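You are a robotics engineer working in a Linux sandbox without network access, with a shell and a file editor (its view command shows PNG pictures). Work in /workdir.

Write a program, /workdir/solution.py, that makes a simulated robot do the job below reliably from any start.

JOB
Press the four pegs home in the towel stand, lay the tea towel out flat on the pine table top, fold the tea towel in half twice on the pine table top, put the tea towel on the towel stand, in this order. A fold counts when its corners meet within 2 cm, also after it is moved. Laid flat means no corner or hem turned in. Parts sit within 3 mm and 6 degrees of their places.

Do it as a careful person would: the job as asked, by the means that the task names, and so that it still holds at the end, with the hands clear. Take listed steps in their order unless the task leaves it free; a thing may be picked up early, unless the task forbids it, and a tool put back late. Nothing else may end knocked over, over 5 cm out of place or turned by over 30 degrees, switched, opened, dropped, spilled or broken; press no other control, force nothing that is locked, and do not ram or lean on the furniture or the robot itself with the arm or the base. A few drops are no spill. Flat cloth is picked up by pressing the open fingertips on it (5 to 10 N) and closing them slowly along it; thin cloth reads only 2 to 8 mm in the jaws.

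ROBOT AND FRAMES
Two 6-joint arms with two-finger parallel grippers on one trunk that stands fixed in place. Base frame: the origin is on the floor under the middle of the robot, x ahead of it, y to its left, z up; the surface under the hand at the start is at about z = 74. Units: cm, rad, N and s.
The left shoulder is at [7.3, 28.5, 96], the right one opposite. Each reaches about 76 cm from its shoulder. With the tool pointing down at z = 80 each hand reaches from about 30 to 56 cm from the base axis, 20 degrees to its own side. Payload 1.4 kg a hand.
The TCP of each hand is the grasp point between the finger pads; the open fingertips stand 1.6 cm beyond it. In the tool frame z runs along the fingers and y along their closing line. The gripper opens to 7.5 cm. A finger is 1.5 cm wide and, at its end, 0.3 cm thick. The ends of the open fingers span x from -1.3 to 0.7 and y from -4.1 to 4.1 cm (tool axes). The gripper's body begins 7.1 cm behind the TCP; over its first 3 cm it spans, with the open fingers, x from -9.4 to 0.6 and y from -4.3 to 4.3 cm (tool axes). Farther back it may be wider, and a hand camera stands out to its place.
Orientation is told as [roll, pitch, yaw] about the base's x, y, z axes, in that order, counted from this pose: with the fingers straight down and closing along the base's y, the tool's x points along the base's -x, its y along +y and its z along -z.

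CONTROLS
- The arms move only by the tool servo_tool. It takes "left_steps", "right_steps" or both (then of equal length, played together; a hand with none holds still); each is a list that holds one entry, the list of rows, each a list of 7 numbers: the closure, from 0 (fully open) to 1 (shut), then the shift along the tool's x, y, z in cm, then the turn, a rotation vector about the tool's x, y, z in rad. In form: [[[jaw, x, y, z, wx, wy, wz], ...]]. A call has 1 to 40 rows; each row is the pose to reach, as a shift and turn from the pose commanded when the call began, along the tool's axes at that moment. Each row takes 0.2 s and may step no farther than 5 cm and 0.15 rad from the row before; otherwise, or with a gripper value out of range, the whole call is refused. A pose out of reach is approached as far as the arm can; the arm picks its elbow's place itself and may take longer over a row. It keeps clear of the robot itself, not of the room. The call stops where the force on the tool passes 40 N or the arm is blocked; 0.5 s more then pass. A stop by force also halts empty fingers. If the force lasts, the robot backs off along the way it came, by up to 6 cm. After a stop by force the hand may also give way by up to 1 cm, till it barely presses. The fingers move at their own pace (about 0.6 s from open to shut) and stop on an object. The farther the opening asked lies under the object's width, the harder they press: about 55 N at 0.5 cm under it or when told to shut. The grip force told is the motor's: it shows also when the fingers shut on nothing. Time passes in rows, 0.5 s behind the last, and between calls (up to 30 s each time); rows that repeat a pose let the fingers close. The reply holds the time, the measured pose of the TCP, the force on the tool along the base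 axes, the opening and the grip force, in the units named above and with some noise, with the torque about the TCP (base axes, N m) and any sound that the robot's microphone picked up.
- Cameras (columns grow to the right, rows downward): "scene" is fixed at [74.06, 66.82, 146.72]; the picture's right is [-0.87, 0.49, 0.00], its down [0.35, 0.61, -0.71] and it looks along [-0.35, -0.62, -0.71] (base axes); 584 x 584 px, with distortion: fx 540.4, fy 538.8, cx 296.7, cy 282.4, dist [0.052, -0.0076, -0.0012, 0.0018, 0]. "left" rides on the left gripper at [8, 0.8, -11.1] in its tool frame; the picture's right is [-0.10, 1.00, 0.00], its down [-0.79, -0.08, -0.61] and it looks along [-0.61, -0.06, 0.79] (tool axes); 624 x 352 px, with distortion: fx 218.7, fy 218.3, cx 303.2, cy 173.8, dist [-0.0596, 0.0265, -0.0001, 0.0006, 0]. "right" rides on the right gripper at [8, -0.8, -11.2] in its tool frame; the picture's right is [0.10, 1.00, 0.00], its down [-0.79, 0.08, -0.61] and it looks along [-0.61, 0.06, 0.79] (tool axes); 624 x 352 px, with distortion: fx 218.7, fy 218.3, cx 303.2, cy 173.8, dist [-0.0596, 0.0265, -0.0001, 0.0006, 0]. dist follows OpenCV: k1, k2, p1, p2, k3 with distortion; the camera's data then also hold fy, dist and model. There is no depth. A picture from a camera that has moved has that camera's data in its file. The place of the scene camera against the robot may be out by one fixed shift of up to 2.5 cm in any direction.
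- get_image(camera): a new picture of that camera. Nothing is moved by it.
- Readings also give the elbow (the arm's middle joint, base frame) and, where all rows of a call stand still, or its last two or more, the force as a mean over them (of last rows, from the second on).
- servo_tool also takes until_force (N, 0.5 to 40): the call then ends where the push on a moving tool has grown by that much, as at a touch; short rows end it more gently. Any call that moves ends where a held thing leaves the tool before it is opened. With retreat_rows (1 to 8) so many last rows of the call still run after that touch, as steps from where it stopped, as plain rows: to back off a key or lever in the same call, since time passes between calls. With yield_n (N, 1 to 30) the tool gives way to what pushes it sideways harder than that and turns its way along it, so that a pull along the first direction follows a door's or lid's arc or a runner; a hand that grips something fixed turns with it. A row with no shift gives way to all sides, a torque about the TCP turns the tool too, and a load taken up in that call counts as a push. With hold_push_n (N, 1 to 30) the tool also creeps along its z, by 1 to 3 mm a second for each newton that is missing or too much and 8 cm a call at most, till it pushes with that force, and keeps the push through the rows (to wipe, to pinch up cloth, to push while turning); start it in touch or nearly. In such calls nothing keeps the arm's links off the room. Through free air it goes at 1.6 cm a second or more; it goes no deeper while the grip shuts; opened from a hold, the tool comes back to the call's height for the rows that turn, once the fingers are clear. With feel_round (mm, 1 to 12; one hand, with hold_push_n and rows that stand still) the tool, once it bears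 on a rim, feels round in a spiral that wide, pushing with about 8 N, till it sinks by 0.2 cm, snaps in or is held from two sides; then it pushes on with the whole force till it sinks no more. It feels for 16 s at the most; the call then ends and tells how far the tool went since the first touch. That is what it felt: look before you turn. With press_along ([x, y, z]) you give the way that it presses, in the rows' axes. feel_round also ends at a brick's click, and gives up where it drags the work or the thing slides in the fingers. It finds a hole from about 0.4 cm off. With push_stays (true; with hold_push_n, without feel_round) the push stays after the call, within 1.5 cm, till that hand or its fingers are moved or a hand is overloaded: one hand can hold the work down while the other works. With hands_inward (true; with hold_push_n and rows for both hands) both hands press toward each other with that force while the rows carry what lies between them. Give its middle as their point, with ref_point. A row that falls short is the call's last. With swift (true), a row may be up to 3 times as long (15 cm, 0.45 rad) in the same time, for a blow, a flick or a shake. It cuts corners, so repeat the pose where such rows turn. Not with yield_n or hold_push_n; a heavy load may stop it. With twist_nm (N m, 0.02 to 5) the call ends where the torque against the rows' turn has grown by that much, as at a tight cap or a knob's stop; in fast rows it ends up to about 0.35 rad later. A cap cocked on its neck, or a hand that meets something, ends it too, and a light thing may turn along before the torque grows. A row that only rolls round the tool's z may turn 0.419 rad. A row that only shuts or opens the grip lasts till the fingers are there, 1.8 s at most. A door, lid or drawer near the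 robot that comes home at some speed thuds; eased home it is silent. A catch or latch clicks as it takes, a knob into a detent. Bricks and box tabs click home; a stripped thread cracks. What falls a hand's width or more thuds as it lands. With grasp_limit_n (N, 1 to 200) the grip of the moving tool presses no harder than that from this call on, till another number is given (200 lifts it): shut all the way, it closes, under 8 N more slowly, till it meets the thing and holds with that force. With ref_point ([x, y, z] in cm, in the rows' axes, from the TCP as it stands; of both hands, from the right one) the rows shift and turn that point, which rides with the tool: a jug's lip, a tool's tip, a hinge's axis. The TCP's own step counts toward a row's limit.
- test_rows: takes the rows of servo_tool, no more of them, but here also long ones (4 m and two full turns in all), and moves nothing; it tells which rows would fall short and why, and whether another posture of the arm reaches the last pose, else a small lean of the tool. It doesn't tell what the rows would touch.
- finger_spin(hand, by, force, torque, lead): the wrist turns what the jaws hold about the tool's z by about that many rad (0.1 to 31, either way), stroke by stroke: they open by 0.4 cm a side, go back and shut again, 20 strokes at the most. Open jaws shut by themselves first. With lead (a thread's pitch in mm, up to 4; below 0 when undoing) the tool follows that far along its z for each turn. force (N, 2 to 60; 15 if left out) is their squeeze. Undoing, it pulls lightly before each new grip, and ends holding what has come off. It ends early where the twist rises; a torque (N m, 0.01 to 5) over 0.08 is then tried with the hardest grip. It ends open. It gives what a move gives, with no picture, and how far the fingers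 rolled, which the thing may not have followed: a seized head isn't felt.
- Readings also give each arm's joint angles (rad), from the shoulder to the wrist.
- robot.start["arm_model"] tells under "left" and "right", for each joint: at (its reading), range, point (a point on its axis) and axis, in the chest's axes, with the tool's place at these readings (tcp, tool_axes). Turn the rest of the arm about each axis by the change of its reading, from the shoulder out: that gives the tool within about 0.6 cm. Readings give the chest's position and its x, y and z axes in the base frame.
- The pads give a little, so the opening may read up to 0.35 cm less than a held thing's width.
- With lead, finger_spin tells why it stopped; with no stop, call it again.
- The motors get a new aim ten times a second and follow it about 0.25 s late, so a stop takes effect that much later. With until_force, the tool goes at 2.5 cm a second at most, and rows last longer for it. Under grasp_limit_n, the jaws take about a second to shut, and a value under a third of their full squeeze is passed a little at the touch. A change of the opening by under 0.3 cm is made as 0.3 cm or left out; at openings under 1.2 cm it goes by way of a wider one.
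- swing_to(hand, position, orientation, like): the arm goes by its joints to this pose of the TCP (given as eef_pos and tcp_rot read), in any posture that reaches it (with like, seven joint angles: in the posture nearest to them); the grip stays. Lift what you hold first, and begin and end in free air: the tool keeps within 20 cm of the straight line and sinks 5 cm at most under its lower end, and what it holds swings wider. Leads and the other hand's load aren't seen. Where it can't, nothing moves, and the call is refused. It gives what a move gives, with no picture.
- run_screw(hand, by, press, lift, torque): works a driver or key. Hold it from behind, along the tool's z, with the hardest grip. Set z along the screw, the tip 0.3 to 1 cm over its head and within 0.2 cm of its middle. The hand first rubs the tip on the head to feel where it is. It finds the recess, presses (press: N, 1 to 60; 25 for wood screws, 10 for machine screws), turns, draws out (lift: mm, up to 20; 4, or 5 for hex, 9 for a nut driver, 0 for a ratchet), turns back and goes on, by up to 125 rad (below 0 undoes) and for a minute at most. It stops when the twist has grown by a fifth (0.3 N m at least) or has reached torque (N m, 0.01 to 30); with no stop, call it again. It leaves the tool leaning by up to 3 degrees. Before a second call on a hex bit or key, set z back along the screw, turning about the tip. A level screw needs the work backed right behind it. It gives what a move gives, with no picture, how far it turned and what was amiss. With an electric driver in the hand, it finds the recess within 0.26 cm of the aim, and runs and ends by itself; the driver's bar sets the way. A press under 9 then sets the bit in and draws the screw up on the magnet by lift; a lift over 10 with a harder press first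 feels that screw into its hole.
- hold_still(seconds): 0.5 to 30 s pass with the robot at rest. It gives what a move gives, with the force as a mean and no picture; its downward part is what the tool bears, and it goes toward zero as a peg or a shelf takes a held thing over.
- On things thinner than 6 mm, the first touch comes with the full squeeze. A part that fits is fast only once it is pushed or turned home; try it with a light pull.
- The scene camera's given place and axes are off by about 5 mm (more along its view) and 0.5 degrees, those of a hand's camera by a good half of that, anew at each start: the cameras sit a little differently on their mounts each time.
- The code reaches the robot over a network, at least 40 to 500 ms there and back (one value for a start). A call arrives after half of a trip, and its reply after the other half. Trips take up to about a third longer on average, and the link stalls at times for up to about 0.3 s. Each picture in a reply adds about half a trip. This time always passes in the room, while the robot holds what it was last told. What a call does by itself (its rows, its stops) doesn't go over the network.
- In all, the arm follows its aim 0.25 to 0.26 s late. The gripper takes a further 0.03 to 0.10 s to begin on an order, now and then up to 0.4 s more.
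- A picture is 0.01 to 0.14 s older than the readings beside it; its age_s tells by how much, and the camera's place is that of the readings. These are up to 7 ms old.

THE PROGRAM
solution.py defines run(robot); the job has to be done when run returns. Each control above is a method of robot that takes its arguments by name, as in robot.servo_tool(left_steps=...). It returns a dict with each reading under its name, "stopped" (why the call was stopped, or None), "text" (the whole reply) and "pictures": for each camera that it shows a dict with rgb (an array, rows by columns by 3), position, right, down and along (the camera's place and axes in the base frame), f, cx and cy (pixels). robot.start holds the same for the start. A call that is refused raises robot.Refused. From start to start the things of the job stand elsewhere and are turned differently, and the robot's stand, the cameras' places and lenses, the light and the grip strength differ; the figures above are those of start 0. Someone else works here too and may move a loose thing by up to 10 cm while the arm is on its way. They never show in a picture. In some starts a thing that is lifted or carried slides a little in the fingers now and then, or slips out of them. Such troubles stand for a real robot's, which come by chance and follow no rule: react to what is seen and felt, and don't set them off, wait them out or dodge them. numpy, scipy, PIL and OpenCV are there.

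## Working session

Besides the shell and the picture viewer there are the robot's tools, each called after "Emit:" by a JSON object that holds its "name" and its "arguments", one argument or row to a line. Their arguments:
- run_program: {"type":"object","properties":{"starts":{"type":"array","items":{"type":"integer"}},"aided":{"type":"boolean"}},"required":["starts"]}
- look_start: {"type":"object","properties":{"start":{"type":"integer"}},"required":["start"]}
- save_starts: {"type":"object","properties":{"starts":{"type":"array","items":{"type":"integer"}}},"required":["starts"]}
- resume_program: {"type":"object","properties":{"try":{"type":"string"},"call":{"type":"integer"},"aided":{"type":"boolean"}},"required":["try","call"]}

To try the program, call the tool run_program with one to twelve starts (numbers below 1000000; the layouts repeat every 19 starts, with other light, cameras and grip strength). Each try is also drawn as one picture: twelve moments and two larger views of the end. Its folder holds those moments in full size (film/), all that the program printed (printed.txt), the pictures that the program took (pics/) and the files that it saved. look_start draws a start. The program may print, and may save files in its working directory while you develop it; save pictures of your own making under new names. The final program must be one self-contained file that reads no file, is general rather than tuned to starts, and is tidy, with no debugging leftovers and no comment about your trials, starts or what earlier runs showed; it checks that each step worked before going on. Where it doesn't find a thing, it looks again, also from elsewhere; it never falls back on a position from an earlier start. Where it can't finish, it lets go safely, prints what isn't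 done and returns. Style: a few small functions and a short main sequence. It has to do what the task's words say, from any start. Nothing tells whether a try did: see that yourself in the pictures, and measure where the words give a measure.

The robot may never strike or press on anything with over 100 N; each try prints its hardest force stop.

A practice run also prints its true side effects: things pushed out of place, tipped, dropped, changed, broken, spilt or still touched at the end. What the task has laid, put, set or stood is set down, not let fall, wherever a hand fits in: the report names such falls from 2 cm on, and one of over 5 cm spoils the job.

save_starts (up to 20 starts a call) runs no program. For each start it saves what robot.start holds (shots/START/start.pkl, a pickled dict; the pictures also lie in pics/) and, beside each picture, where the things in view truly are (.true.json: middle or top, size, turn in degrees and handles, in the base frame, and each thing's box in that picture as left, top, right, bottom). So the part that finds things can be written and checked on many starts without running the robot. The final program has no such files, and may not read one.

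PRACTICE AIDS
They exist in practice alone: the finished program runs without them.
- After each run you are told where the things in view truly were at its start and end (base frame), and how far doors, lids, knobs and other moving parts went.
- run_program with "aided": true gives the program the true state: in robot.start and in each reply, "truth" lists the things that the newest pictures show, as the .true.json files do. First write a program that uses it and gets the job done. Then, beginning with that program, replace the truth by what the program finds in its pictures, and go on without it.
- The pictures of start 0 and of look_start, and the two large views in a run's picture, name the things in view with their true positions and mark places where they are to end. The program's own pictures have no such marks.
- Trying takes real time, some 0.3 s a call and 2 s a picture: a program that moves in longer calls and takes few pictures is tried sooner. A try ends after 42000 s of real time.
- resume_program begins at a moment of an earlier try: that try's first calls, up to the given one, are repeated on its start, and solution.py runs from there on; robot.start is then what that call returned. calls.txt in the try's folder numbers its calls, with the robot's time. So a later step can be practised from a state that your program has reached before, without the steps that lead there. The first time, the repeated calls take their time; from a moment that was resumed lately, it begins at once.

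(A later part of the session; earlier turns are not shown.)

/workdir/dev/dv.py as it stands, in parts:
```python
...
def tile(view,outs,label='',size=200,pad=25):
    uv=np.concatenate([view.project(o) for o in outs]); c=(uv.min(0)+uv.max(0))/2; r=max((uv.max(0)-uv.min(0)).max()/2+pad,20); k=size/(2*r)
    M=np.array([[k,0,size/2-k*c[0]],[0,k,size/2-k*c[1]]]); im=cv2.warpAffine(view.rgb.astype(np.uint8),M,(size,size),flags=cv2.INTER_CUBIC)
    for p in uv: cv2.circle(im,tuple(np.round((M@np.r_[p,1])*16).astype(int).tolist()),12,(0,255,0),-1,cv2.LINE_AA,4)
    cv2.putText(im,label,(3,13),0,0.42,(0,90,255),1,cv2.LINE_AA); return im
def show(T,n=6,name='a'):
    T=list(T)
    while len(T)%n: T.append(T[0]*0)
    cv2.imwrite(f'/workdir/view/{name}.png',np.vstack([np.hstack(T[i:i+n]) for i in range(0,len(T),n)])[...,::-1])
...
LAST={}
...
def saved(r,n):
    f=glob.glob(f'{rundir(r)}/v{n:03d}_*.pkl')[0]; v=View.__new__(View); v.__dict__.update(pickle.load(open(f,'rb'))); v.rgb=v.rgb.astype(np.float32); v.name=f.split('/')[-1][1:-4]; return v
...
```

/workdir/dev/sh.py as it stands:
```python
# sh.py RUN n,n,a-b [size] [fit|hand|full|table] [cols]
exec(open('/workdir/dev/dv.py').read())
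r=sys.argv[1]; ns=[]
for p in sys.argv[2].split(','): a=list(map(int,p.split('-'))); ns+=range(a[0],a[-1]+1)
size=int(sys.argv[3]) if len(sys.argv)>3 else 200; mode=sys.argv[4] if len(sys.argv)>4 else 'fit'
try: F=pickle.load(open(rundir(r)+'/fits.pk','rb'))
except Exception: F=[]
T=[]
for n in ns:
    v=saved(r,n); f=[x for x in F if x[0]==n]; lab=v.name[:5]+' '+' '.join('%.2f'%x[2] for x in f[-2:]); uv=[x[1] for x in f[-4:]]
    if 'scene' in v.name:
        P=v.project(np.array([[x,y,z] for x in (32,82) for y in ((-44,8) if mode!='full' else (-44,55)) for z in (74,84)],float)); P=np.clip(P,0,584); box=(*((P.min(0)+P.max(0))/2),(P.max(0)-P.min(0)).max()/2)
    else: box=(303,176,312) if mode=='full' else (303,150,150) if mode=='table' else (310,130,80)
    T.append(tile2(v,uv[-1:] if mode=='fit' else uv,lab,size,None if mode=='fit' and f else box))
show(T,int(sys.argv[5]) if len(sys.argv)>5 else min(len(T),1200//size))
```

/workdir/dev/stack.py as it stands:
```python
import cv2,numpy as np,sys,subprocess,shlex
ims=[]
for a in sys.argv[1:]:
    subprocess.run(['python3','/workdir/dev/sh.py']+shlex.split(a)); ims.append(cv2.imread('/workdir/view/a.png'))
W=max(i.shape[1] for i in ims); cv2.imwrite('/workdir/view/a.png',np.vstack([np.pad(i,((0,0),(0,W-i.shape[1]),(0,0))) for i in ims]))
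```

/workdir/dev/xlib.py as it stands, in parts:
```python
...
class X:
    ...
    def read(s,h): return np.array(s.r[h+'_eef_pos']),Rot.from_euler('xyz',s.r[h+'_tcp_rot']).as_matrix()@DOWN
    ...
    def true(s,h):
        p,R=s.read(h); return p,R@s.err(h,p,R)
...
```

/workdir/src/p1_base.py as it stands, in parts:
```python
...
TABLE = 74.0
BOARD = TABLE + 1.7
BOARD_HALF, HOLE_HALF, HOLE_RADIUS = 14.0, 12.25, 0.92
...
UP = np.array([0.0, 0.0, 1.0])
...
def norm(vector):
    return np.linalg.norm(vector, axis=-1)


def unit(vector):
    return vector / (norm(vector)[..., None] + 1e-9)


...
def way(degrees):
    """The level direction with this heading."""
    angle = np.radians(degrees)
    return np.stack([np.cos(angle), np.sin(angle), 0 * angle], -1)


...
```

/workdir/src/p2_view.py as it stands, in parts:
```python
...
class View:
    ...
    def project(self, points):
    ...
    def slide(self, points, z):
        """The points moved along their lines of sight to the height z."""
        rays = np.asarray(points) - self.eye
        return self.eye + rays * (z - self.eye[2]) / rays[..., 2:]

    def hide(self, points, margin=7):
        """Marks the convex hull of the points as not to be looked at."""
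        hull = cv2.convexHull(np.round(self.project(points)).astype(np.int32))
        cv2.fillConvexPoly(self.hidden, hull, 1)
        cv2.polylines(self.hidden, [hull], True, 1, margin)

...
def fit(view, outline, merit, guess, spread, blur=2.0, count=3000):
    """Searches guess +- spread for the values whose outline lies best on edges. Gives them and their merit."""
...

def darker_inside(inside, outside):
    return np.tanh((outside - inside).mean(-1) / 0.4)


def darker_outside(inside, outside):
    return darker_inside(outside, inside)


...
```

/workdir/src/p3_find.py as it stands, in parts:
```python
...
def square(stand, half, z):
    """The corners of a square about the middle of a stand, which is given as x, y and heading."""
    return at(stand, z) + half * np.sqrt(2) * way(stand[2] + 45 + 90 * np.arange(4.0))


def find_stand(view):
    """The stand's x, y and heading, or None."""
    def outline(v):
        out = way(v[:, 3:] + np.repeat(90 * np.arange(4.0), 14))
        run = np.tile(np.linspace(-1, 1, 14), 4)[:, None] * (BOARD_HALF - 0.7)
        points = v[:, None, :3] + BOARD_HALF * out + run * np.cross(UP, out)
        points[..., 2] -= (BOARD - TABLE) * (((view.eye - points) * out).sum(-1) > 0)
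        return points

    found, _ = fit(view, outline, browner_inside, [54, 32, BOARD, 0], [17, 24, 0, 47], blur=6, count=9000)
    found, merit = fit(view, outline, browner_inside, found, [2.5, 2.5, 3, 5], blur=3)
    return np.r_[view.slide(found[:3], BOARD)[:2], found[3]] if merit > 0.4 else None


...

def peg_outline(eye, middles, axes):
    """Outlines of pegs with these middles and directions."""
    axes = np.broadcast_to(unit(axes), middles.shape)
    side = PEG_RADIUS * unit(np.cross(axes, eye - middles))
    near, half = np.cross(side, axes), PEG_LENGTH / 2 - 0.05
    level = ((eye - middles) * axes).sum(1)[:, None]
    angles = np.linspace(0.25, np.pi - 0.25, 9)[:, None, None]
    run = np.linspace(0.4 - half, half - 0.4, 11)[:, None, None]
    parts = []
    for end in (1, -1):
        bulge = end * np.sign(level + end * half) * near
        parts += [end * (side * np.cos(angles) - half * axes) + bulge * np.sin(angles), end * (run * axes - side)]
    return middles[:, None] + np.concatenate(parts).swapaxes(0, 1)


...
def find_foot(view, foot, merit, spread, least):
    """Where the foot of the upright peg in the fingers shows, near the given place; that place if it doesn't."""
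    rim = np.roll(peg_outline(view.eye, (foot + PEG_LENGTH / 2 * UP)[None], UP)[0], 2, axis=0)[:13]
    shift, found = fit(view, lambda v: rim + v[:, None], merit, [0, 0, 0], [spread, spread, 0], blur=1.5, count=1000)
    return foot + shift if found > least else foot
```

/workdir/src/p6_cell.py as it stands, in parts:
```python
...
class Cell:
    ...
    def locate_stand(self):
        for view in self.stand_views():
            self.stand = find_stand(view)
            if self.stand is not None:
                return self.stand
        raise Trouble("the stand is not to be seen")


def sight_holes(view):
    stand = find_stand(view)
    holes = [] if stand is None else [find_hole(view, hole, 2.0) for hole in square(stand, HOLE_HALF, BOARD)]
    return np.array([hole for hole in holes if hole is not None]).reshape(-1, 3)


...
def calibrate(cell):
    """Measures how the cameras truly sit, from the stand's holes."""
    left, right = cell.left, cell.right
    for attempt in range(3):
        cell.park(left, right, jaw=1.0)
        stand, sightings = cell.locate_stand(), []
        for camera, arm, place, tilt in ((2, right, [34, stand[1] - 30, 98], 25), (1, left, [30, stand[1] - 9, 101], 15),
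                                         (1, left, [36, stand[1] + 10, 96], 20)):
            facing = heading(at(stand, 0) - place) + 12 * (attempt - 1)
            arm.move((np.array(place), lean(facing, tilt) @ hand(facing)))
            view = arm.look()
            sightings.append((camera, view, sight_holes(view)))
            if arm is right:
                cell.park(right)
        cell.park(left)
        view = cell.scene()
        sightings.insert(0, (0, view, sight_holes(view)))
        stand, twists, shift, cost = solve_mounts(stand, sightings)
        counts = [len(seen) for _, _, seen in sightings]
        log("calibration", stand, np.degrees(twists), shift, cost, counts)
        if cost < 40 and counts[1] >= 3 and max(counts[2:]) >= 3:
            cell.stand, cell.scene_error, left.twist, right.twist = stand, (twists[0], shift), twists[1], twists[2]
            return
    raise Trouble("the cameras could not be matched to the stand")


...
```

```bash
cd /workdir && for r in 014_start4 014_start13 014_start6 014_start15; do echo == $r; cat runs/$r/printed.txt | cut -c1-260; tail -3 runs/$r/calls.txt | cut -c1-200; done
```

```text
== 014_start4
  15.5 c11 p5 calibration [52.54, 24.12, -25.88] [[0.06, -0.19, -0.2], [1.49, -1.2, -2.91], [-0.74, -1.19, -2.18]] [1.12, 0.84, -0.19] 4.49 [4, 3, 3, 3]
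  28.2 c22 p9 carried 4 1.64 [true [39.7, -4.2, 79.8] tilt 1 inhand [-0.1, -0.1, 0.7] tohole ]
  36.0 c28 p11 stand [52.54, 24.12, -25.72]
  45.1 c36 p14 held [1.65, -0.31, 2.9] 40 [true [39.0, -4.0, 80.2] tilt 1 inhand [0.5, -0.1, 0.0] tohole ]
  52.6 c42 p17 peck [-0.23, -0.28, 0.0] read [0.3, 0.22, -0.29] [1.65, -0.31, 2.9] [true [68.6, 30.1, 78.7] tilt 1 inhand [-0.0, 0.4, 0.0] tohole [-0.12, -0.26]]
  55.8 c44 p18 peck None read [0.14, -0.03, -0.37] [1.65, -0.31, 2.9] [true [68.5, 29.8, 78.3] tilt 0 inhand [-0.0, 0.4, 0.0] tohole [-0.02, 0.04]]
  58.0 c45 p18   !! servo_tool snap None
  58.0 c45 p18 press 14 [-0.18, 0.18, -1.12]
  62.5 c49 p19 DONE [true [68.4, 29.8, 77.5] tilt 0 inhand [2.3, -0.3, 6.7] tohole [0.08, 0.04]]
  77.2 c61 p23 carried 3 1.68 [true [40.0, -3.9, 79.9] tilt 1 inhand [-0.5, -0.1, 0.6] tohole ]
  85.0 c67 p25 stand [52.54, 24.13, -25.81]
  94.0 c75 p28 held [1.19, -0.35, 3.15] 26 [true [39.6, -3.8, 80.3] tilt 0 inhand [0.7, 0.0, 0.1] tohole ]
 100.6 c81 p31 peck [-0.4, -0.12, 0.0] read [0.32, 0.02, -0.14] [1.22, -0.38, 3.13] [true [58.0, 8.1, 78.7] tilt 0 inhand [0.5, 0.3, -0.0] tohole [-0.26, -0.28]]
 103.8 c83 p32 peck [-0.54, -0.83, 0.0] read [0.15, -0.03, -0.38] [1.22, -0.38, 3.13] [true [57.7, 7.8, 78.3] tilt 0 inhand [0.5, 0.1, 0.0] tohole [0.04, 0.02]]
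 107.0 c85 p33 peck [0.29, 0.9, 0.0] read [0.11, 0.04, 0.34] [1.14, -0.21, 3.17] [true [57.2, 7.0, 78.7] tilt 0 inhand [0.4, 0.3, -0.0] tohole [0.54, 0.82]]
 110.4 c87 p34 peck [-1.07, -0.68, 0.0] read [-0.02, 0.1, -0.02] [1.14, -0.21, 3.17] [true [57.4, 8.0, 78.7] tilt 0 inhand [0.5, 0.2, -0.1] tohole [0.34, -0.18]]
 113.6 c89 p35 peck [1.2, 0.77, 0.0] read [-0.1, -0.07, 0.02] [1.14, -0.21, 3.17] [true [56.2, 7.2, 78.7] tilt 1 inhand [0.5, 0.2, -0.1] tohole [1.54, 0.62]]
 117.0 c91 p36 peck [-1.04, -0.78, 0.0] read [0.07, 0.01, -0.04] [1.14, -0.21, 3.17] [true [57.5, 8.0, 78.7] tilt 1 inhand [0.5, 0.2, -0.1] tohole [0.24, -0.18]]
 120.2 c93 p37 peck [1.08, 0.81, 0.0] read [-0.07, -0.13, 0.03] [1.14, -0.21, 3.17] [true [56.4, 7.1, 78.7] tilt 1 inhand [0.5, 0.2, -0.1] tohole [1.34, 0.72]]
Traceback (most recent call last):
  File "solution.py", line 616, in run
    (experiment if 'experiment' in globals() else _run)(Spy(robot))
    ~~~~~~~~~~~~~~~~~~~~~~~~~~~~~~~~~~~~~~~~~~~~~~~~~~~^^^^^^^^^^^^
  File "solution.py", line 581, in run
    press_pegs(cell)
    ~~~~~~~~~~^^^^^^
  File "solution.py", line 575, in press_pegs
    insert_peg(cell, foot, square(cell.stand, HOLE_HALF, BOARD)[k])
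    ~~~~~~~~~~^^^^^^^^^^^^^^^^^^^^^^^^^^^^^^^^^^^^^^^^^^^^^^^^^^^^^
  File "solution.py", line 564, in insert_peg
    raise Trouble("no entry")
<run_path>.Trouble: no entry

real s 131
91 117.1 s get_image
92 120.2 s servo_tool
93 120.3 s get_image
== 014_start13
  15.0 c11 p5 calibration [51.33, 26.89, -20.85] [[-0.08, 0.17, 0.89], [-1.96, 1.19, 3.24], [0.44, -1.07, -1.47]] [0.38, 0.08, 0.09] 5.77 [4, 3, 4, 3]
  26.9 c22 p9 carried 4 1.64 [true [39.7, -4.4, 79.9] tilt 1 inhand [-0.1, 0.0, 0.7] tohole ]
  34.6 c28 p11 stand [51.35, 26.93, -20.92]
  43.2 c36 p14 held [2.12, 0.01, 2.7] 36 [true [39.5, -4.2, 80.2] tilt 1 inhand [1.1, 0.7, -0.3] tohole ]
  50.9 c42 p17 peck [-0.06, -0.47, 0.0] read [0.29, 0.13, -0.2] [2.15, -0.14, 2.67] [true [66.8, 34.3, 78.7] tilt 1 inhand [1.1, -0.1, -0.5] tohole [0.13, -0.45]]
  54.0 c44 p18 peck [0.94, 1.14, 0.0] read [0.16, -0.04, -0.29] [2.15, -0.14, 2.67] [true [66.9, 33.8, 78.4] tilt 1 inhand [1.1, -0.1, -0.5] tohole [0.03, 0.05]]
  57.2 c46 p19 peck [-1.1, -1.27, 0.0] read [0.0, 0.21, 0.27] [2.15, -0.14, 2.67] [true [67.9, 34.9, 78.7] tilt 0 inhand [1.0, -0.4, -0.5] tohole [-1.17, -1.05]]
  60.5 c48 p20 peck [-0.17, 0.35, 0.0] read [-0.14, -0.11, -0.05] [2.22, -0.12, 2.62] [true [66.7, 33.6, 78.7] tilt 1 inhand [1.0, -0.3, -0.6] tohole [0.03, 0.25]]
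  63.8 c50 p21 peck [0.56, 0.91, 0.0] read [-0.0, -0.11, 0.05] [2.18, -0.08, 2.65] [true [66.4, 34.0, 78.7] tilt 1 inhand [1.1, -0.1, -0.6] tohole [0.33, -0.15]]
  67.2 c52 p22 peck [-0.47, -0.96, 0.0] read [-0.0, -0.11, 0.06] [2.15, -0.22, 2.67] [true [67.0, 34.9, 78.7] tilt 1 inhand [1.1, -0.1, -0.5] tohole [-0.27, -1.05]]
  70.4 c54 p23 peck [0.91, -1.29, 0.0] read [-0.14, 0.19, -0.11] [2.17, -0.07, 2.65] [true [66.4, 34.0, 78.7] tilt 2 inhand [1.1, -0.1, -0.6] tohole [0.33, -0.15]]
Traceback (most recent call last):
  File "solution.py", line 616, in run
    (experiment if 'experiment' in globals() else _run)(Spy(robot))
    ~~~~~~~~~~~~~~~~~~~~~~~~~~~~~~~~~~~~~~~~~~~~~~~~~~~^^^^^^^^^^^^
  File "solution.py", line 581, in run
    press_pegs(cell)
    ~~~~~~~~~~^^^^^^
  File "solution.py", line 575, in press_pegs
    insert_peg(cell, foot, square(cell.stand, HOLE_HALF, BOARD)[k])
    ~~~~~~~~~~^^^^^^^^^^^^^^^^^^^^^^^^^^^^^^^^^^^^^^^^^^^^^^^^^^^^^
  File "solution.py", line 564, in insert_peg
    raise Trouble("no entry")
<run_path>.Trouble: no entry

real s 80
52 67.2 s get_image
53 70.4 s servo_tool
54 70.5 s get_image
== 014_start6
  18.6 c11 p5 calibration [49.66, 34.46, -6.65] [[0.15, 0.14, 0.5], [-0.21, 2.88, 0.13], [1.18, 2.67, 0.51]] [0.48, 1.27, 0.23] 7.43 [4, 3, 4, 2]
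  34.1 c22 p9 carried 3 1.65 [true [40.4, -4.5, 80.2] tilt 1 inhand [-0.2, -0.7, 0.6] tohole ]
  42.9 c28 p11 stand [49.63, 34.52, -6.2]
  54.2 c36 p14 held [0.48, -0.1, 3.59] 30 [true [39.9, -4.5, 80.2] tilt 1 inhand [0.2, 1.1, 0.3] tohole ]
  64.0 c42 p17 peck [-1.22, -0.33, 0.0] read [0.21, 0.25, -0.55] [0.48, -0.1, 3.59] [true [63.6, 44.6, 78.3] tilt 0 inhand [-0.3, -0.3, 0.4] tohole [0.05, -0.03]]
  67.9 c44 p18 peck [-0.85, -0.21, 0.0] read [0.18, 0.08, 0.35] [0.48, -0.1, 3.59] [true [62.4, 44.5, 78.7] tilt 0 inhand [-0.2, -0.1, 0.3] tohole [0.76, 0.2]]
  71.7 c46 p19 peck [-0.87, -0.23, 0.0] read [-0.13, -0.08, -0.03] [0.48, -0.1, 3.59] [true [61.5, 44.2, 78.7] tilt 1 inhand [-0.3, -0.2, 0.3] tohole [1.66, 0.5]]
  75.6 c48 p20 peck [-0.78, -0.26, 0.0] read [0.01, -0.01, -0.02] [0.48, -0.1, 3.59] [true [60.7, 43.9, 78.7] tilt 0 inhand [-0.4, -0.2, 0.3] tohole [2.46, 0.8]]
  79.4 c50 p21 peck [-0.85, -0.25, 0.0] read [0.16, -0.03, 0.01] [0.48, -0.1, 3.59] [true [60.0, 43.6, 78.7] tilt 0 inhand [-0.3, -0.2, 0.3] tohole ]
  83.3 c52 p22 peck [-0.82, -0.17, 0.0] read [-0.07, 0.09, 0.08] [0.48, -0.1, 3.59] [true [59.1, 43.4, 78.7] tilt 0 inhand [-0.3, -0.3, 0.4] tohole ]
  87.2 c54 p23 peck [-0.8, -0.21, 0.0] read [-0.07, -0.12, -0.06] [0.48, -0.1, 3.59] [true [58.2, 43.2, 78.7] tilt 0 inhand [-0.3, -0.2, 0.3] tohole ]
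Traceback (most recent call last):
  File "solution.py", line 616, in run
    (experiment if 'experiment' in globals() else _run)(Spy(robot))
    ~~~~~~~~~~~~~~~~~~~~~~~~~~~~~~~~~~~~~~~~~~~~~~~~~~~^^^^^^^^^^^^
  File "solution.py", line 581, in run
    press_pegs(cell)
    ~~~~~~~~~~^^^^^^
  File "solution.py", line 575, in press_pegs
    insert_peg(cell, foot, square(cell.stand, HOLE_HALF, BOARD)[k])
    ~~~~~~~~~~^^^^^^^^^^^^^^^^^^^^^^^^^^^^^^^^^^^^^^^^^^^^^^^^^^^^^
  File "solution.py", line 564, in insert_peg
    raise Trouble("no entry")
<run_path>.Trouble: no entry

real s 95
52 83.6 s get_image
53 87.2 s servo_tool
54 87.5 s get_image
== 014_start15
  16.6 c11 p5 calibration [52.11, 40.89, -14.04] [[-0.01, -0.02, 0.03], [-0.12, -4.84, -0.02], [0.0, 0.0, 0.0]] [0.43, -0.07, -0.64] 1.53 [4, 0, 3, 0]
  34.2 c22 p10 calibration [52.27, 41.38, -13.85] [[0.03, -0.01, 0.2], [-0.62, -5.1, -0.59], [-2.7, -5.16, 4.06]] [0.53, 0.35, -0.61] 4.35 [4, 2, 3, 0]
  52.5 c33 p15 calibration [52.56, 40.86, -13.81] [[-0.02, -0.03, 0.24], [-0.42, -4.51, 0.35], [-1.64, -4.56, 3.91]] [0.78, -0.12, -0.67] 19.02 [4, 2, 3, 4]
Traceback (most recent call last):
  File "solution.py", line 616, in run
    (experiment if 'experiment' in globals() else _run)(Spy(robot))
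    ~~~~~~~~~~~~~~~~~~~~~~~~~~~~~~~~~~~~~~~~~~~~~~~~~~~^^^^^^^^^^^^
  File "solution.py", line 580, in run
    calibrate(cell)
    ~~~~~~~~~^^^^^^
  File "solution.py", line 435, in calibrate
    raise Trouble("the cameras could not be matched to the stand")
<run_path>.Trouble: the cameras could not be matched to the stand

real s 49
31 49.5 s get_image
32 52.5 s servo_tool
33 52.6 s get_image
```

```bash
cd /workdir && cat dev/xlib.py dev/x1.py dev/x3.py; cat dev/sheet.py; ls runs/014_start4 | head -20
```

```text
import numpy as np, pickle, time, os, sys, cv2
from scipy.spatial.transform import Rotation as Rot
np.set_printoptions(precision=2,suppress=True,linewidth=200)
DOWN = np.diag([-1.0, 1.0, -1.0])
def rot(v): return Rot.from_rotvec(np.asarray(v,float)).as_matrix()
def vec(R): return Rot.from_matrix(R).as_rotvec()
def aim(head,tilt,spin=0):
    return rot([0,0,np.radians(head)])@rot([0,-np.radians(tilt),0])@DOWN@rot([0,0,np.radians(spin)])
BASE={'left':np.array([6,30.]),'right':np.array([6,-30.])}
def radial(h,p):
    d=np.array(p[:2])-BASE[h]; return np.degrees(np.arctan2(d[1],d[0]))
def posture(h,p,R):
    w=np.asarray(p,float)-16.55*R[:,2]-4.4*R[:,0]
    d=w[:2]-BASE[h]; u=np.r_[d/np.linalg.norm(d),0]; n=np.array([-u[1],u[0],0])
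    z=R[:,2]-n*(R[:,2]@n); z/=np.linalg.norm(z)
    e=w-7.4*z-np.r_[BASE[h],96]-2*u
    x=np.cross(n,z)
    return 51.45-np.linalg.norm(e), np.arctan2(-x@R[:,1],x@R[:,0])
class X:
    verbose=False
    def __init__(s,robot,E):
        s.robot=robot; s.r=dict(robot.start); s.E={h:np.radians(E[h]) for h in E}; s.n=0
        s.cmd={h:s.read(h) for h in BASE}; s.jaw={h:0. if s.r[h+'_gripper_width']>7 else 1. for h in BASE}; s.t0=time.time()
        s.log=[]
    def read(s,h): return np.array(s.r[h+'_eef_pos']),Rot.from_euler('xyz',s.r[h+'_tcp_rot']).as_matrix()@DOWN
    def err(s,h,p,R): return rot(rot([0,0,-posture(h,p,R)[1]])@s.E[h])
    def true(s,h):
        p,R=s.read(h); return p,R@s.err(h,p,R)
    def tip(s,h):
        p,R=s.true(h); return p+1.6*R[:,2]
    def call(s,paths,quiet=False,**kw):
        "paths: hand -> list of (tip,R,jaw), true frame"
        n=max(len(v) for v in paths.values())
        for a in range(0,n,40):
            args={}; last={}
            for h,v in paths.items():
                v=(v+[v[-1]]*(n-len(v)))[a:a+40]; p0,R0=s.cmd[h]; rows=[]
                for tip,R,j in v:
                    p=np.asarray(tip,float)-1.6*R[:,2]; Rr=R@s.err(h,p,R).T
                    rows.append([float(j),*(R0.T@(p-p0)),*vec(R0.T@Rr)])
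                args[h+'_steps']=[rows]; last[h]=(p,Rr); s.jaw[h]=float(j)
            t=time.time(); r=s.robot.servo_tool(**args,**kw); s.r.update(r)
            extra={k:v for k,v in r.items() if k not in s.robot.start and 'joints allow' not in k and 'mean force' not in k}
            for h in paths:
                s.cmd[h]=last[h]; s.log.append((h,last[h],{k:v for k,v in r.items() if k not in('text','pictures','truth')})); pickle.dump((s.robot.start.get('arm_model'),s.log),open('log.pk','wb'))
                e=s.read(h)[0]-last[h][0]
                if r['stopped'] or 'hold_push_n' in kw or 'until_force' in kw: s.cmd[h]=s.read(h)
                if not quiet: print(f"{r['clock']:6.1f} {h[0]} tip",s.tip(h),'err',e,np.degrees(vec(last[h][1].T@s.read(h)[1])).round(1),'F',np.array(r.get(h+'_mean force',r[h+'_wrist_force'])),'w',r[h+'_gripper_width'],r[h+'_finger_force'],r['stopped'] or '',extra or '',f'[{time.time()-t:.0f}s]')
            if r['stopped']: break
        return r
    def now(s,h):
        p,Rr=s.cmd[h]; R=Rr@s.err(h,p,Rr); return p+1.6*R[:,2],R
    def go(s,step=3,hold=1,jaw=None,kw={},**t):
        "t: hand -> (tip,R) or list of them"
        t={h:(v if isinstance(v,list) else [v]) for h,v in t.items()}
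        cur={h:s.now(h) for h in t}; paths={h:[] for h in t}
        for i in range(max(len(v) for v in t.values())):
            nx={h:(np.array(v[min(i,len(v)-1)][0],float),v[min(i,len(v)-1)][1]) for h,v in t.items()}
            n=max(max(int(np.linalg.norm(nx[h][0]-cur[h][0])/step)+1,int(np.linalg.norm(vec(cur[h][1].T@nx[h][1]))/0.12)+1) for h in t)
            for h in t:
                (p0,R0),(p,R)=cur[h],nx[h]
                m=posture(h,p-1.6*R[:,2],R)
                if m[0]<0.3 or abs(m[1])>2: print('  !! reach',h,p,m)
                paths[h]+=[(p0+(p-p0)*k/n,R0@rot(vec(R0.T@R)*k/n),s.jaw[h] if jaw is None else jaw) for k in range(1,n+1)]
            cur=nx
        return s.call({h:v+[v[-1]]*hold for h,v in paths.items()},**kw)
    def grip(s,hands,jaws,**kw):
        return s.call({h:[(*s.now(h),j) for j in jaws] for h in hands},**kw)
    def snap(s,name,cams=('scene',)):
        for c in cams:
            g=s.robot.get_image(camera=c); p=g['pictures'][c]
            pickle.dump(dict(pic=p,r={k:v for k,v in s.r.items() if k!='pictures'},truth=g.get('truth')),open(f'{s.n:02d}_{name}_{c}.pkl','wb'))
            if c==cams[0]:
                T=[t for t in g.get('truth',[]) if t['name']=='tea towel']; s.truth=g.get('truth')
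                if T: s.towel=T[0]
                if T and s.verbose: print("   SNAP",s.n,name,{k:v for k,v in T[0].items() if k not in("name","box","corners")})
        s.n+=1
UP=np.array([0,0,1.])
def lean(a): return rot([0,-np.radians(a),0])
def reachy(h,tip,f,rng,margin=1.5):
    for t in rng:
        R=f(t); m=posture(h,np.array(tip)-1.6*R[:,2],R)
        if m[0]>margin and abs(m[1])<1.95: return R
    print('  no reach',h,tip,m); return R
E4=dict(left=[1.8,-0.8,-2.95],right=[-0.9,-0.95,-2.15])
def pinch(x,T,j0=0.55):
    x.go(**{h:(np.array(p)+3*UP,R) for h,(p,R) in T.items()},jaw=j0)
    x.go(**{h:(np.array(p)-1.2*UP,R) for h,(p,R) in T.items()},step=1.5,hold=1)
    x.snap('press',tuple(T))
    x.grip(T,[(j0*2+1)/3,(j0+2)/3,1,1])
    x.go(**{h:(np.array(p)+5*UP,R) for h,(p,R) in T.items()},step=2)
    x.snap('lift',tuple(T))
def run(robot):
    x=X(robot,E4)
    L=aim(-75,35); R=aim(90,5)
    a=np.array([45.2,-17.0,74.]); b=np.array([47.2,-39.4,74.])
    x.go(left=([42,-8,90],L),right=(b+14*UP,R),jaw=0.55)
    pinch(x,dict(left=(a,L),right=(b,R)))
    def both(X_,z,l,w=31.5,yc=-19): return dict(left=(np.array([X_,yc+w/2,z]),lean(l)@aim(-90,25)),right=(np.array([X_,yc-w/2,z]),lean(l)@aim(90,15)))
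    x.go(**both(48,92,20,27,-23),step=2.5)
    x.go(**both(46,115,55),step=2.5,hold=4)
    x.snap('hang',('scene','left','right'))
    P=[(55,115,65),(65,114,78),(68,112,82),(68,105,70),(66,98,55),(62,92,42),(58,87,32),(54,83,22),(51,80,14),(48,78,8),(45,76,4),(44.5,75,4),(44.5,75,4)]
    x.call({h:[(*both(*p)[h],1) for p in P] for h in BASE},swift=True)
    x.snap('laid',('scene','left','right'))
    x.grip(BASE,[0.6,0.6])
    x.go(**both(42,88,5,w=36),step=2)
    x.snap('off',('scene',))
def run(robot):
    x=X(robot,E4)
    def both(X_,z,l,w=31.5,yc=-19): return dict(left=(np.array([X_,yc+w/2,z]),lean(l)@aim(-90,25)),right=(np.array([X_,yc-w/2,z]),lean(l)@aim(90,15)))
    def show(r,t):
        T=[q for q in r['truth'] if q['name']=='tea towel'][0]; c=np.array(T['own_corners'])
        print('  t %.2f'%t,'top',c[:2].mean(0)[[0,2]],'bottom',c[2][[0,2]],c[3][[0,2]],'mid',T['centre'][0],T['centre'][2])
    for P in ([(55,115,65),(65,115,78)],[(42,115,60),(54,115,72),(66,115,84)]):
        x.go(**both(45 if len(P)==2 else 30,115,55),step=2.5,hold=6,kw=dict(quiet=True))
        t0=x.r['clock']
        r=x.call({h:[(*both(*p)[h],1) for p in P] for h in BASE},swift=True); show(r,r['clock']-t0)
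        for i in range(5):
            g=robot.get_image(camera='left'); show(g,-1)
import sys,glob,pickle,cv2,numpy as np,os
from geo import Cam
run=sorted(glob.glob('/workdir/runs/'+sys.argv[1]+'*'))[-1]; pats=sys.argv[2].split(','); mode=sys.argv[3] if len(sys.argv)>3 else 'crop'
fs=sorted({f for p in pats for f in glob.glob(f'{run}/{p}*.pkl')}); T=[]
for f in fs:
    c=Cam(pickle.load(open(f,'rb'))['pic'])
    if 'scene' in f:
        if mode=='top': im=c.top(28,88,-48,24,74.2,0.15)
        else:
            uv=c.project([[x,y,z] for x in (32,80) for y in (-46,12 if mode=='crop' else 50) for z in (74,92)]); a=np.clip(uv.min(0),0,584).astype(int); b=np.clip(uv.max(0),0,584).astype(int)
            im=c.rgb[a[1]:b[1],a[0]:b[0]]
    else: im=c.rgb[:300,120:500]
    k=min(400/im.shape[1],330/im.shape[0]); im=cv2.resize(im,None,fx=k,fy=k,interpolation=cv2.INTER_CUBIC)
    t=np.zeros((330,400,3),np.uint8); t[:im.shape[0],:im.shape[1]]=im[:330,:400]
    cv2.putText(t,os.path.basename(f)[:-4],(4,16),0,0.55,(0,90,255),2); T.append(t)
n=3 if len(T)<=9 and len(T)!=4 and len(T)!=8 else 4
if len(T)==4: n=2
while len(T)%n: T.append(T[0]*0)
cv2.imwrite('/workdir/view/a.png',np.vstack([np.hstack(T[i:i+n]) for i in range(0,len(T),n)])[...,::-1])
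calls.txt
film
film.png
fits.pk
pics
printed.txt
solution.py
v001_scene.pkl
v002_right.pkl
v003_left.pkl
v004_left.pkl
v005_scene.pkl
v006_right.pkl
v007_right.pkl
v008_right.pkl
v009_right.pkl
v010_right.pkl
v011_scene.pkl
v012_left.pkl
v013_left.pkl
```

```bash
cd /workdir && cat > dev/t10.py <<'EOF'
exec(open('/workdir/dev/dv.py').read())
import re,ast
def dark_hole(inside,outside):
    ratio=inside.sum(-1)/(outside.sum(-1)+1e-3)
    return np.clip((0.75-ratio)/0.35,0,1)
T=[]
for r in ('014_start4','014_start13','014_start6'):
    for l in open(f'/workdir/runs/{r}/printed.txt'):
        m=re.search(r'p(\d+) peck (None|\[.*?\]) read (\[.*?\]) (\[.*?\]) \[true (\[.*?\]).*tohole (\[.*?\])',l)
        if not m: continue
        n=int(m[1]); drop=np.array(ast.literal_eval(m[4])); true=np.array(ast.literal_eval(m[6])+[0.])
        v=saved(r,n); p,R=v.pose; foot=p+R@drop
        foot=find_foot(v,foot,darker_outside,0.4,0.35); fm=LAST['m']; fo=LAST['o']
        v.hide(peg_outline(v.eye,(foot+3*UP)[None],UP)[0],1)
        rim=foot+true*0.5+HOLE_RADIUS*way(np.arange(0,360,10.))
        sh,me=fit(v,lambda x:rim+x[:,None],dark_hole,[0,0,0],[1.3,1.3,0],blur=1.5)
        miss=true*0.5+sh
        px=v.project(foot+miss+0.6*unit(miss)); 
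        print(r,n,'true',true[:2],'got',miss[:2],'%.2f foot %.2f'%(me,fm))
        T.append(tile(v,[fo,LAST['o'][::2]],'%s %d %.2f'%(r[9:],n,me),190,14))
show(T,6)
EOF
python3 dev/t10.py
```

```text
014_start4 17 true [-0.12 -0.26] got [-0.29 -0.27] 0.47 foot 0.19
014_start4 18 true [-0.02  0.04] got [ 0.74 -0.23] 0.03 foot -0.01
014_start4 31 true [-0.26 -0.28] got [-0.45 -0.1 ] 0.49 foot 0.40
014_start4 32 true [0.04 0.02] got [ 0.13 -1.1 ] 0.06 foot 0.08
014_start4 33 true [0.54 0.82] got [0.3  0.93] 0.58 foot 0.38
014_start4 34 true [ 0.34 -0.18] got [-0.26 -1.03] 0.05 foot 0.21
014_start4 35 true [1.54 0.62] got [1.23 0.75] 0.44 foot 0.21
014_start4 36 true [ 0.24 -0.18] got [-0.05 -1.2 ] 0.06 foot 0.21
014_start4 37 true [1.34 0.72] got [1.11 0.8 ] 0.44 foot 0.24
014_start13 17 true [ 0.13 -0.45] got [-0.08 -0.43] 0.37 foot 0.46
014_start13 18 true [0.03 0.05] got [1.31 0.97] 0.08 foot 0.23
014_start13 19 true [-1.17 -1.05] got [-1.46 -1.31] 0.77 foot 0.28
014_start13 20 true [0.03 0.25] got [-0.15  0.34] 0.35 foot 0.48
014_start13 21 true [ 0.33 -0.15] got [0.86 0.72] 0.08 foot 0.41
014_start13 22 true [-0.27 -1.05] got [-0.5  -0.93] 0.63 foot 0.42
014_start13 23 true [ 0.33 -0.15] got [0.89 0.71] 0.09 foot 0.44
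014_start6 17 true [ 0.05 -0.03] got [ 0.64 -0.1 ] 0.01 foot -0.03
014_start6 18 true [0.76 0.2 ] got [-0.72 -0.52] 0.00 foot 0.08
014_start6 19 true [1.66 0.5 ] got [-0.22 -0.04] 0.00 foot 0.08
014_start6 20 true [2.46 0.8 ] got [ 0.46 -0.08] 0.00 foot 0.04
```

View /workdir/view/a.png

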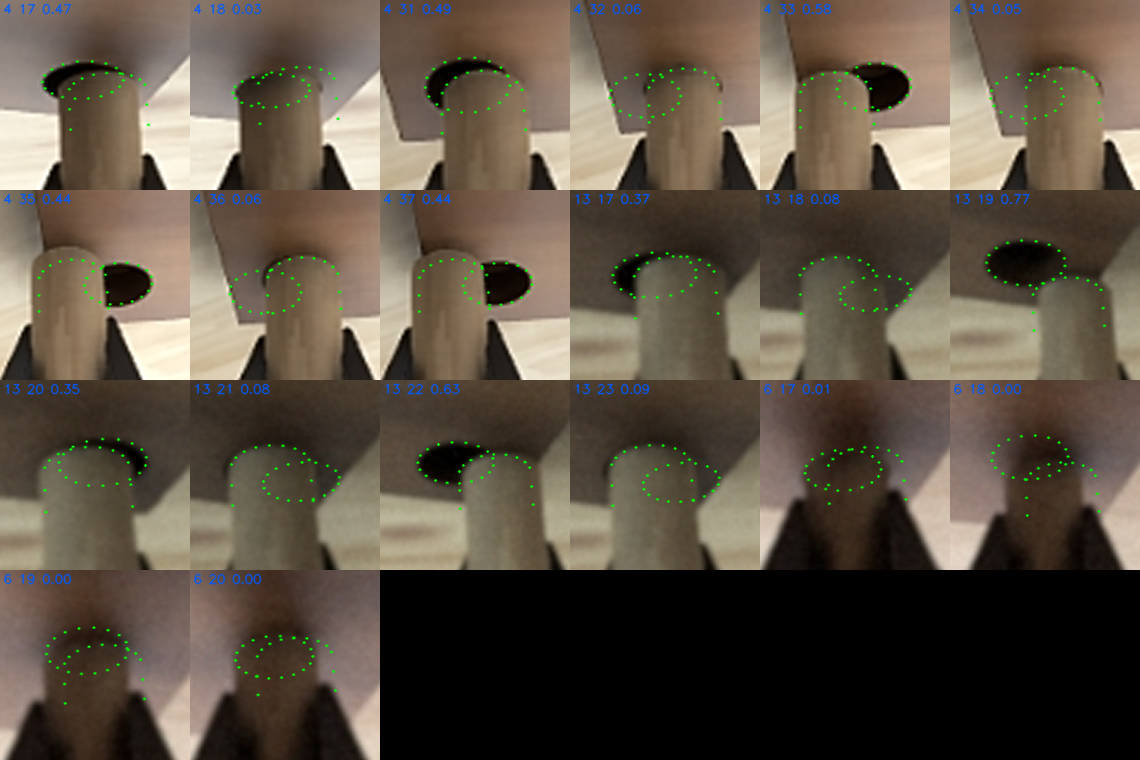

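```bash
cd /workdir && python3 dev/stack.py "014_start4 14,28,15,16 200 hand" "014_start13 14,15,16,17 200 hand" "014_start6 14,15,16,17 200 hand"
```

```text
(no output)
```

View /workdir/view/a.png

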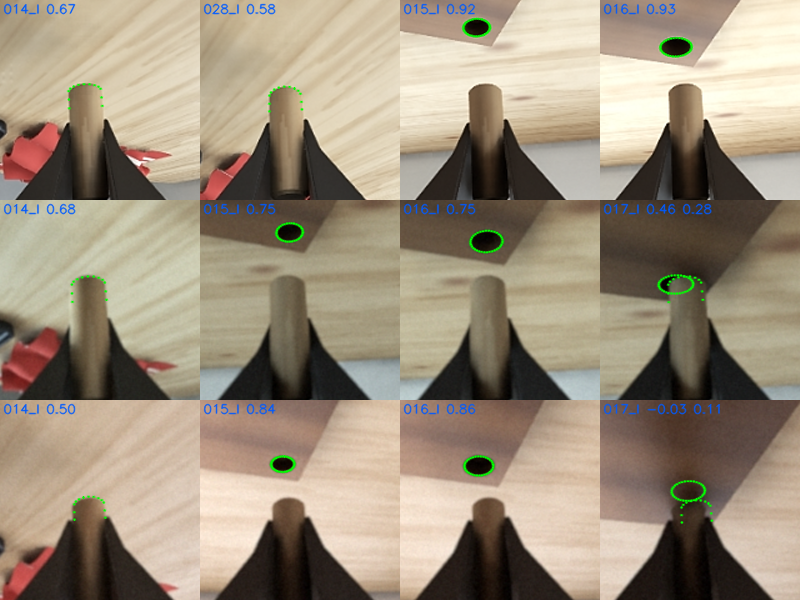

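```bash
cd /workdir && python3 - <<'EOF'
import re
s=open('src/p3_find.py').read()
a=s.index('def find_stand(view):'); b=s.index('def peg_outline')
s=s[:a]+'''def on_board(values, points):
    """Points given about the middle of a board's top, for each row of values: x, y, z, heading and two tilts."""
    axes = Rotation.from_euler("zxy", values[:, 3:], degrees=True).as_matrix()
    return values[:, None, :3] + points @ axes.swapaxes(1, 2)


def fit_board(view, tilt):
    """The place of the stand's board as a view shows it, seemingly tilted by up to tilt; or None."""
    out = way(np.repeat(90 * np.arange(4.0), 14))
    rim = BOARD_HALF * out + np.tile(np.linspace(-1, 1, 14), 4)[:, None] * (BOARD_HALF - 0.7) * np.cross(UP, out)

    def outline(v):
        top = on_board(v, rim)
        facing = ((view.eye - top) * (on_board(v, rim + out) - top)).sum(-1) > 0
        return top - (BOARD - TABLE) * facing[..., None] * UP

    found, _ = fit(view, outline, browner_inside, [54, 32, BOARD, 0, 0, 0], [17, 24, 0, 47, 0, 0], blur=6, count=9000)
    for blur in (4, 2):
        found, merit = fit(view, outline, browner_inside, found, [2.5, 2.5, 3, 5, tilt, tilt], blur)
    return found if merit > 0.4 else None


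def find_stand(view):
    """The stand's x, y and heading, or None."""
    found = fit_board(view, 0)
    return None if found is None else np.r_[view.slide(found[:3], BOARD)[:2], found[3]]


def find_hole(view, guess, spread, least=0.45):
    """The middle of a hole near guess and at its height, or None."""
    rim = guess + HOLE_RADIUS * way(np.arange(0, 360, 10.0))
    shift, merit = fit(view, lambda v: rim + v[:, None], black_inside, [0, 0, 0], [spread, spread, 0], blur=1.5)
    return guess + shift if merit > least else None


'''+s[b:]
open('src/p3_find.py','w').write(s)
s=open('src/p2_view.py').read()
s=s.replace('''def darker_inside(inside, outside):
    return np.tanh((outside - inside).mean(-1) / 0.4)


def darker_outside(inside, outside):
    return darker_inside(outside, inside)
''','''def black_inside(inside, outside):
    return np.tanh(np.maximum(0.8 - inside.sum(-1) / (outside.sum(-1) + 1e-3), 0) / 0.3)


def black_outside(inside, outside):
    return black_inside(outside, inside)
''')
open('src/p2_view.py','w').write(s)
s=open('src/p6_cell.py').read()
s=s.replace('''    stand = find_stand(view)
    holes = [] if stand is None else [find_hole(view, hole, 2.0) for hole in square(stand, HOLE_HALF, BOARD)]
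''','''    board = fit_board(view, tilt)
    guesses = [] if board is None else on_board(board[None], square([0, 0, 0], HOLE_HALF, 0))[0]
    holes = [find_hole(view, guess, 1.6) for guess in guesses]
''').replace('def sight_holes(view):','def sight_holes(view, tilt):').replace('(camera, view, sight_holes(view))','(camera, view, sight_holes(view, 6))').replace('(0, view, sight_holes(view))','(0, view, sight_holes(view, 0))')
open('src/p6_cell.py','w').write(s)
EOF
cat > dev/t11.py <<'EOF'
exec(open('/workdir/dev/dv.py').read())
T=[]
for r,ns in (('014_start15',[2,3,4,5,7,8,9,12,13,14]),('014_start6',[2,3,4,5]),('014_start4',[2,3,4,5])):
    for n in ns:
        v=saved(r,n); t=time.time(); tilt=0 if 'scene' in v.name else 6
        b=fit_board(v,tilt); m=LAST['m']; o=[LAST['o']]; ms=[]
        if b is not None:
            for g in on_board(b[None],square([0,0,0],HOLE_HALF,0))[0]:
                h=find_hole(v,g,1.6); ms.append('%.2f/%.1f'%(LAST['m'],norm(LAST['x'])))
                if h is not None: o.append(LAST['o'][::3])
        print(r,v.name,b,'%.2f'%m,ms,'%.1fs'%(time.time()-t))
        T.append(tile(v,o,'%s %d %.2f'%(r[9:],n,m),200,10))
show(T,6)
EOF
python3 dev/t11.py
```

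```text
014_start15 002_right [ 49.84  38.15  73.37 -10.35  -5.95  -0.17] 0.60 ['0.00/0.4', '0.65/0.8', '0.73/1.0', '0.70/0.1'] 0.9s
014_start15 003_left [ 49.54  40.56  73.72 -14.35  -0.8    4.88] 0.71 ['0.82/0.2', '0.87/0.2', '0.84/0.2', '0.86/0.3'] 0.9s
014_start15 004_left [ 51.24  39.24  75.27 -13.82  -2.07   2.9 ] 0.61 ['0.89/0.2', '0.80/0.1', '0.87/0.1', '0.00/2.0'] 0.9s
014_start15 005_scene [ 51.22  41.56  78.17 -14.2    0.     0.  ] 0.58 ['0.68/0.2', '0.66/0.6', '0.81/0.6', '0.80/0.3'] 1.0s
014_start15 007_right [ 50.11  38.55  73.46 -11.57  -5.85  -0.58] 0.61 ['0.30/0.6', '0.57/0.5', '0.75/1.1', '0.70/0.3'] 0.9s
014_start15 008_left [ 49.42  40.6   73.7  -14.35  -0.84   5.11] 0.68 ['0.00/2.1', '0.87/0.2', '0.80/0.2', '0.87/0.3'] 0.9s
014_start15 009_left [ 51.18  39.27  75.2  -13.86  -2.04   3.05] 0.65 ['0.88/0.1', '0.82/0.1', '0.88/0.1', '0.00/1.8'] 0.9s
014_start15 012_right [ 49.87  38.75  73.82 -10.3   -5.78  -1.47] 0.60 ['0.41/0.3', '0.00/1.7', '0.74/1.3', '0.70/0.2'] 0.9s
014_start15 013_left [ 49.59  40.65  73.39 -14.21  -0.58   4.15] 0.69 ['0.00/0.9', '0.87/0.2', '0.83/0.3', '0.89/0.2'] 0.9s
014_start15 014_left [ 51.18  39.31  75.03 -14.06  -2.39   3.07] 0.69 ['0.86/0.1', '0.85/0.1', '0.90/0.1', '0.83/0.1'] 0.9s
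014_start6 002_right [49.29 35.79 77.58 -5.19  1.77 -0.44] 0.59 ['0.00/1.6', '0.72/0.5', '0.87/0.2', '0.82/0.1'] 0.9s
014_start6 003_left [50.76 32.97 76.92 -6.06  0.15 -1.29] 0.58 ['0.68/0.2', '0.76/0.0', '0.67/0.4', '0.79/0.4'] 0.9s
014_start6 004_left [50.21 35.48 76.32 -6.23  1.94 -1.08] 0.51 ['0.83/0.3', '0.40/0.2', '0.74/0.1', '0.00/0.7'] 0.9s
014_start6 005_scene [49.61 33.46 75.91 -7.32  0.    0.  ] 0.83 ['0.78/0.2', '0.86/0.2', '0.83/0.1', '0.78/0.1'] 1.0s
014_start4 002_right [ 53.15  22.88  75.07 -28.66  -0.72   1.67] 0.62 ['0.00/0.6', '0.68/0.3', '0.88/0.2', '0.88/0.3'] 1.1s
014_start4 003_left [ 52.96  24.16  76.18 -28.71   2.31   0.28] 0.71 ['0.03/1.6', '0.95/0.1', '0.87/0.1', '0.94/0.1'] 1.1s
014_start4 004_left [ 51.59  24.25  74.73 -28.33   2.3    0.89] 0.70 ['0.94/0.1', '0.88/0.1', '0.90/0.1', '0.00/1.9'] 1.0s
014_start4 005_scene [ 51.42  23.07  76.67 -25.58   0.     0.  ] 0.85 ['0.77/0.1', '0.87/0.1', '0.88/0.1', '0.81/0.1'] 1.2s
```

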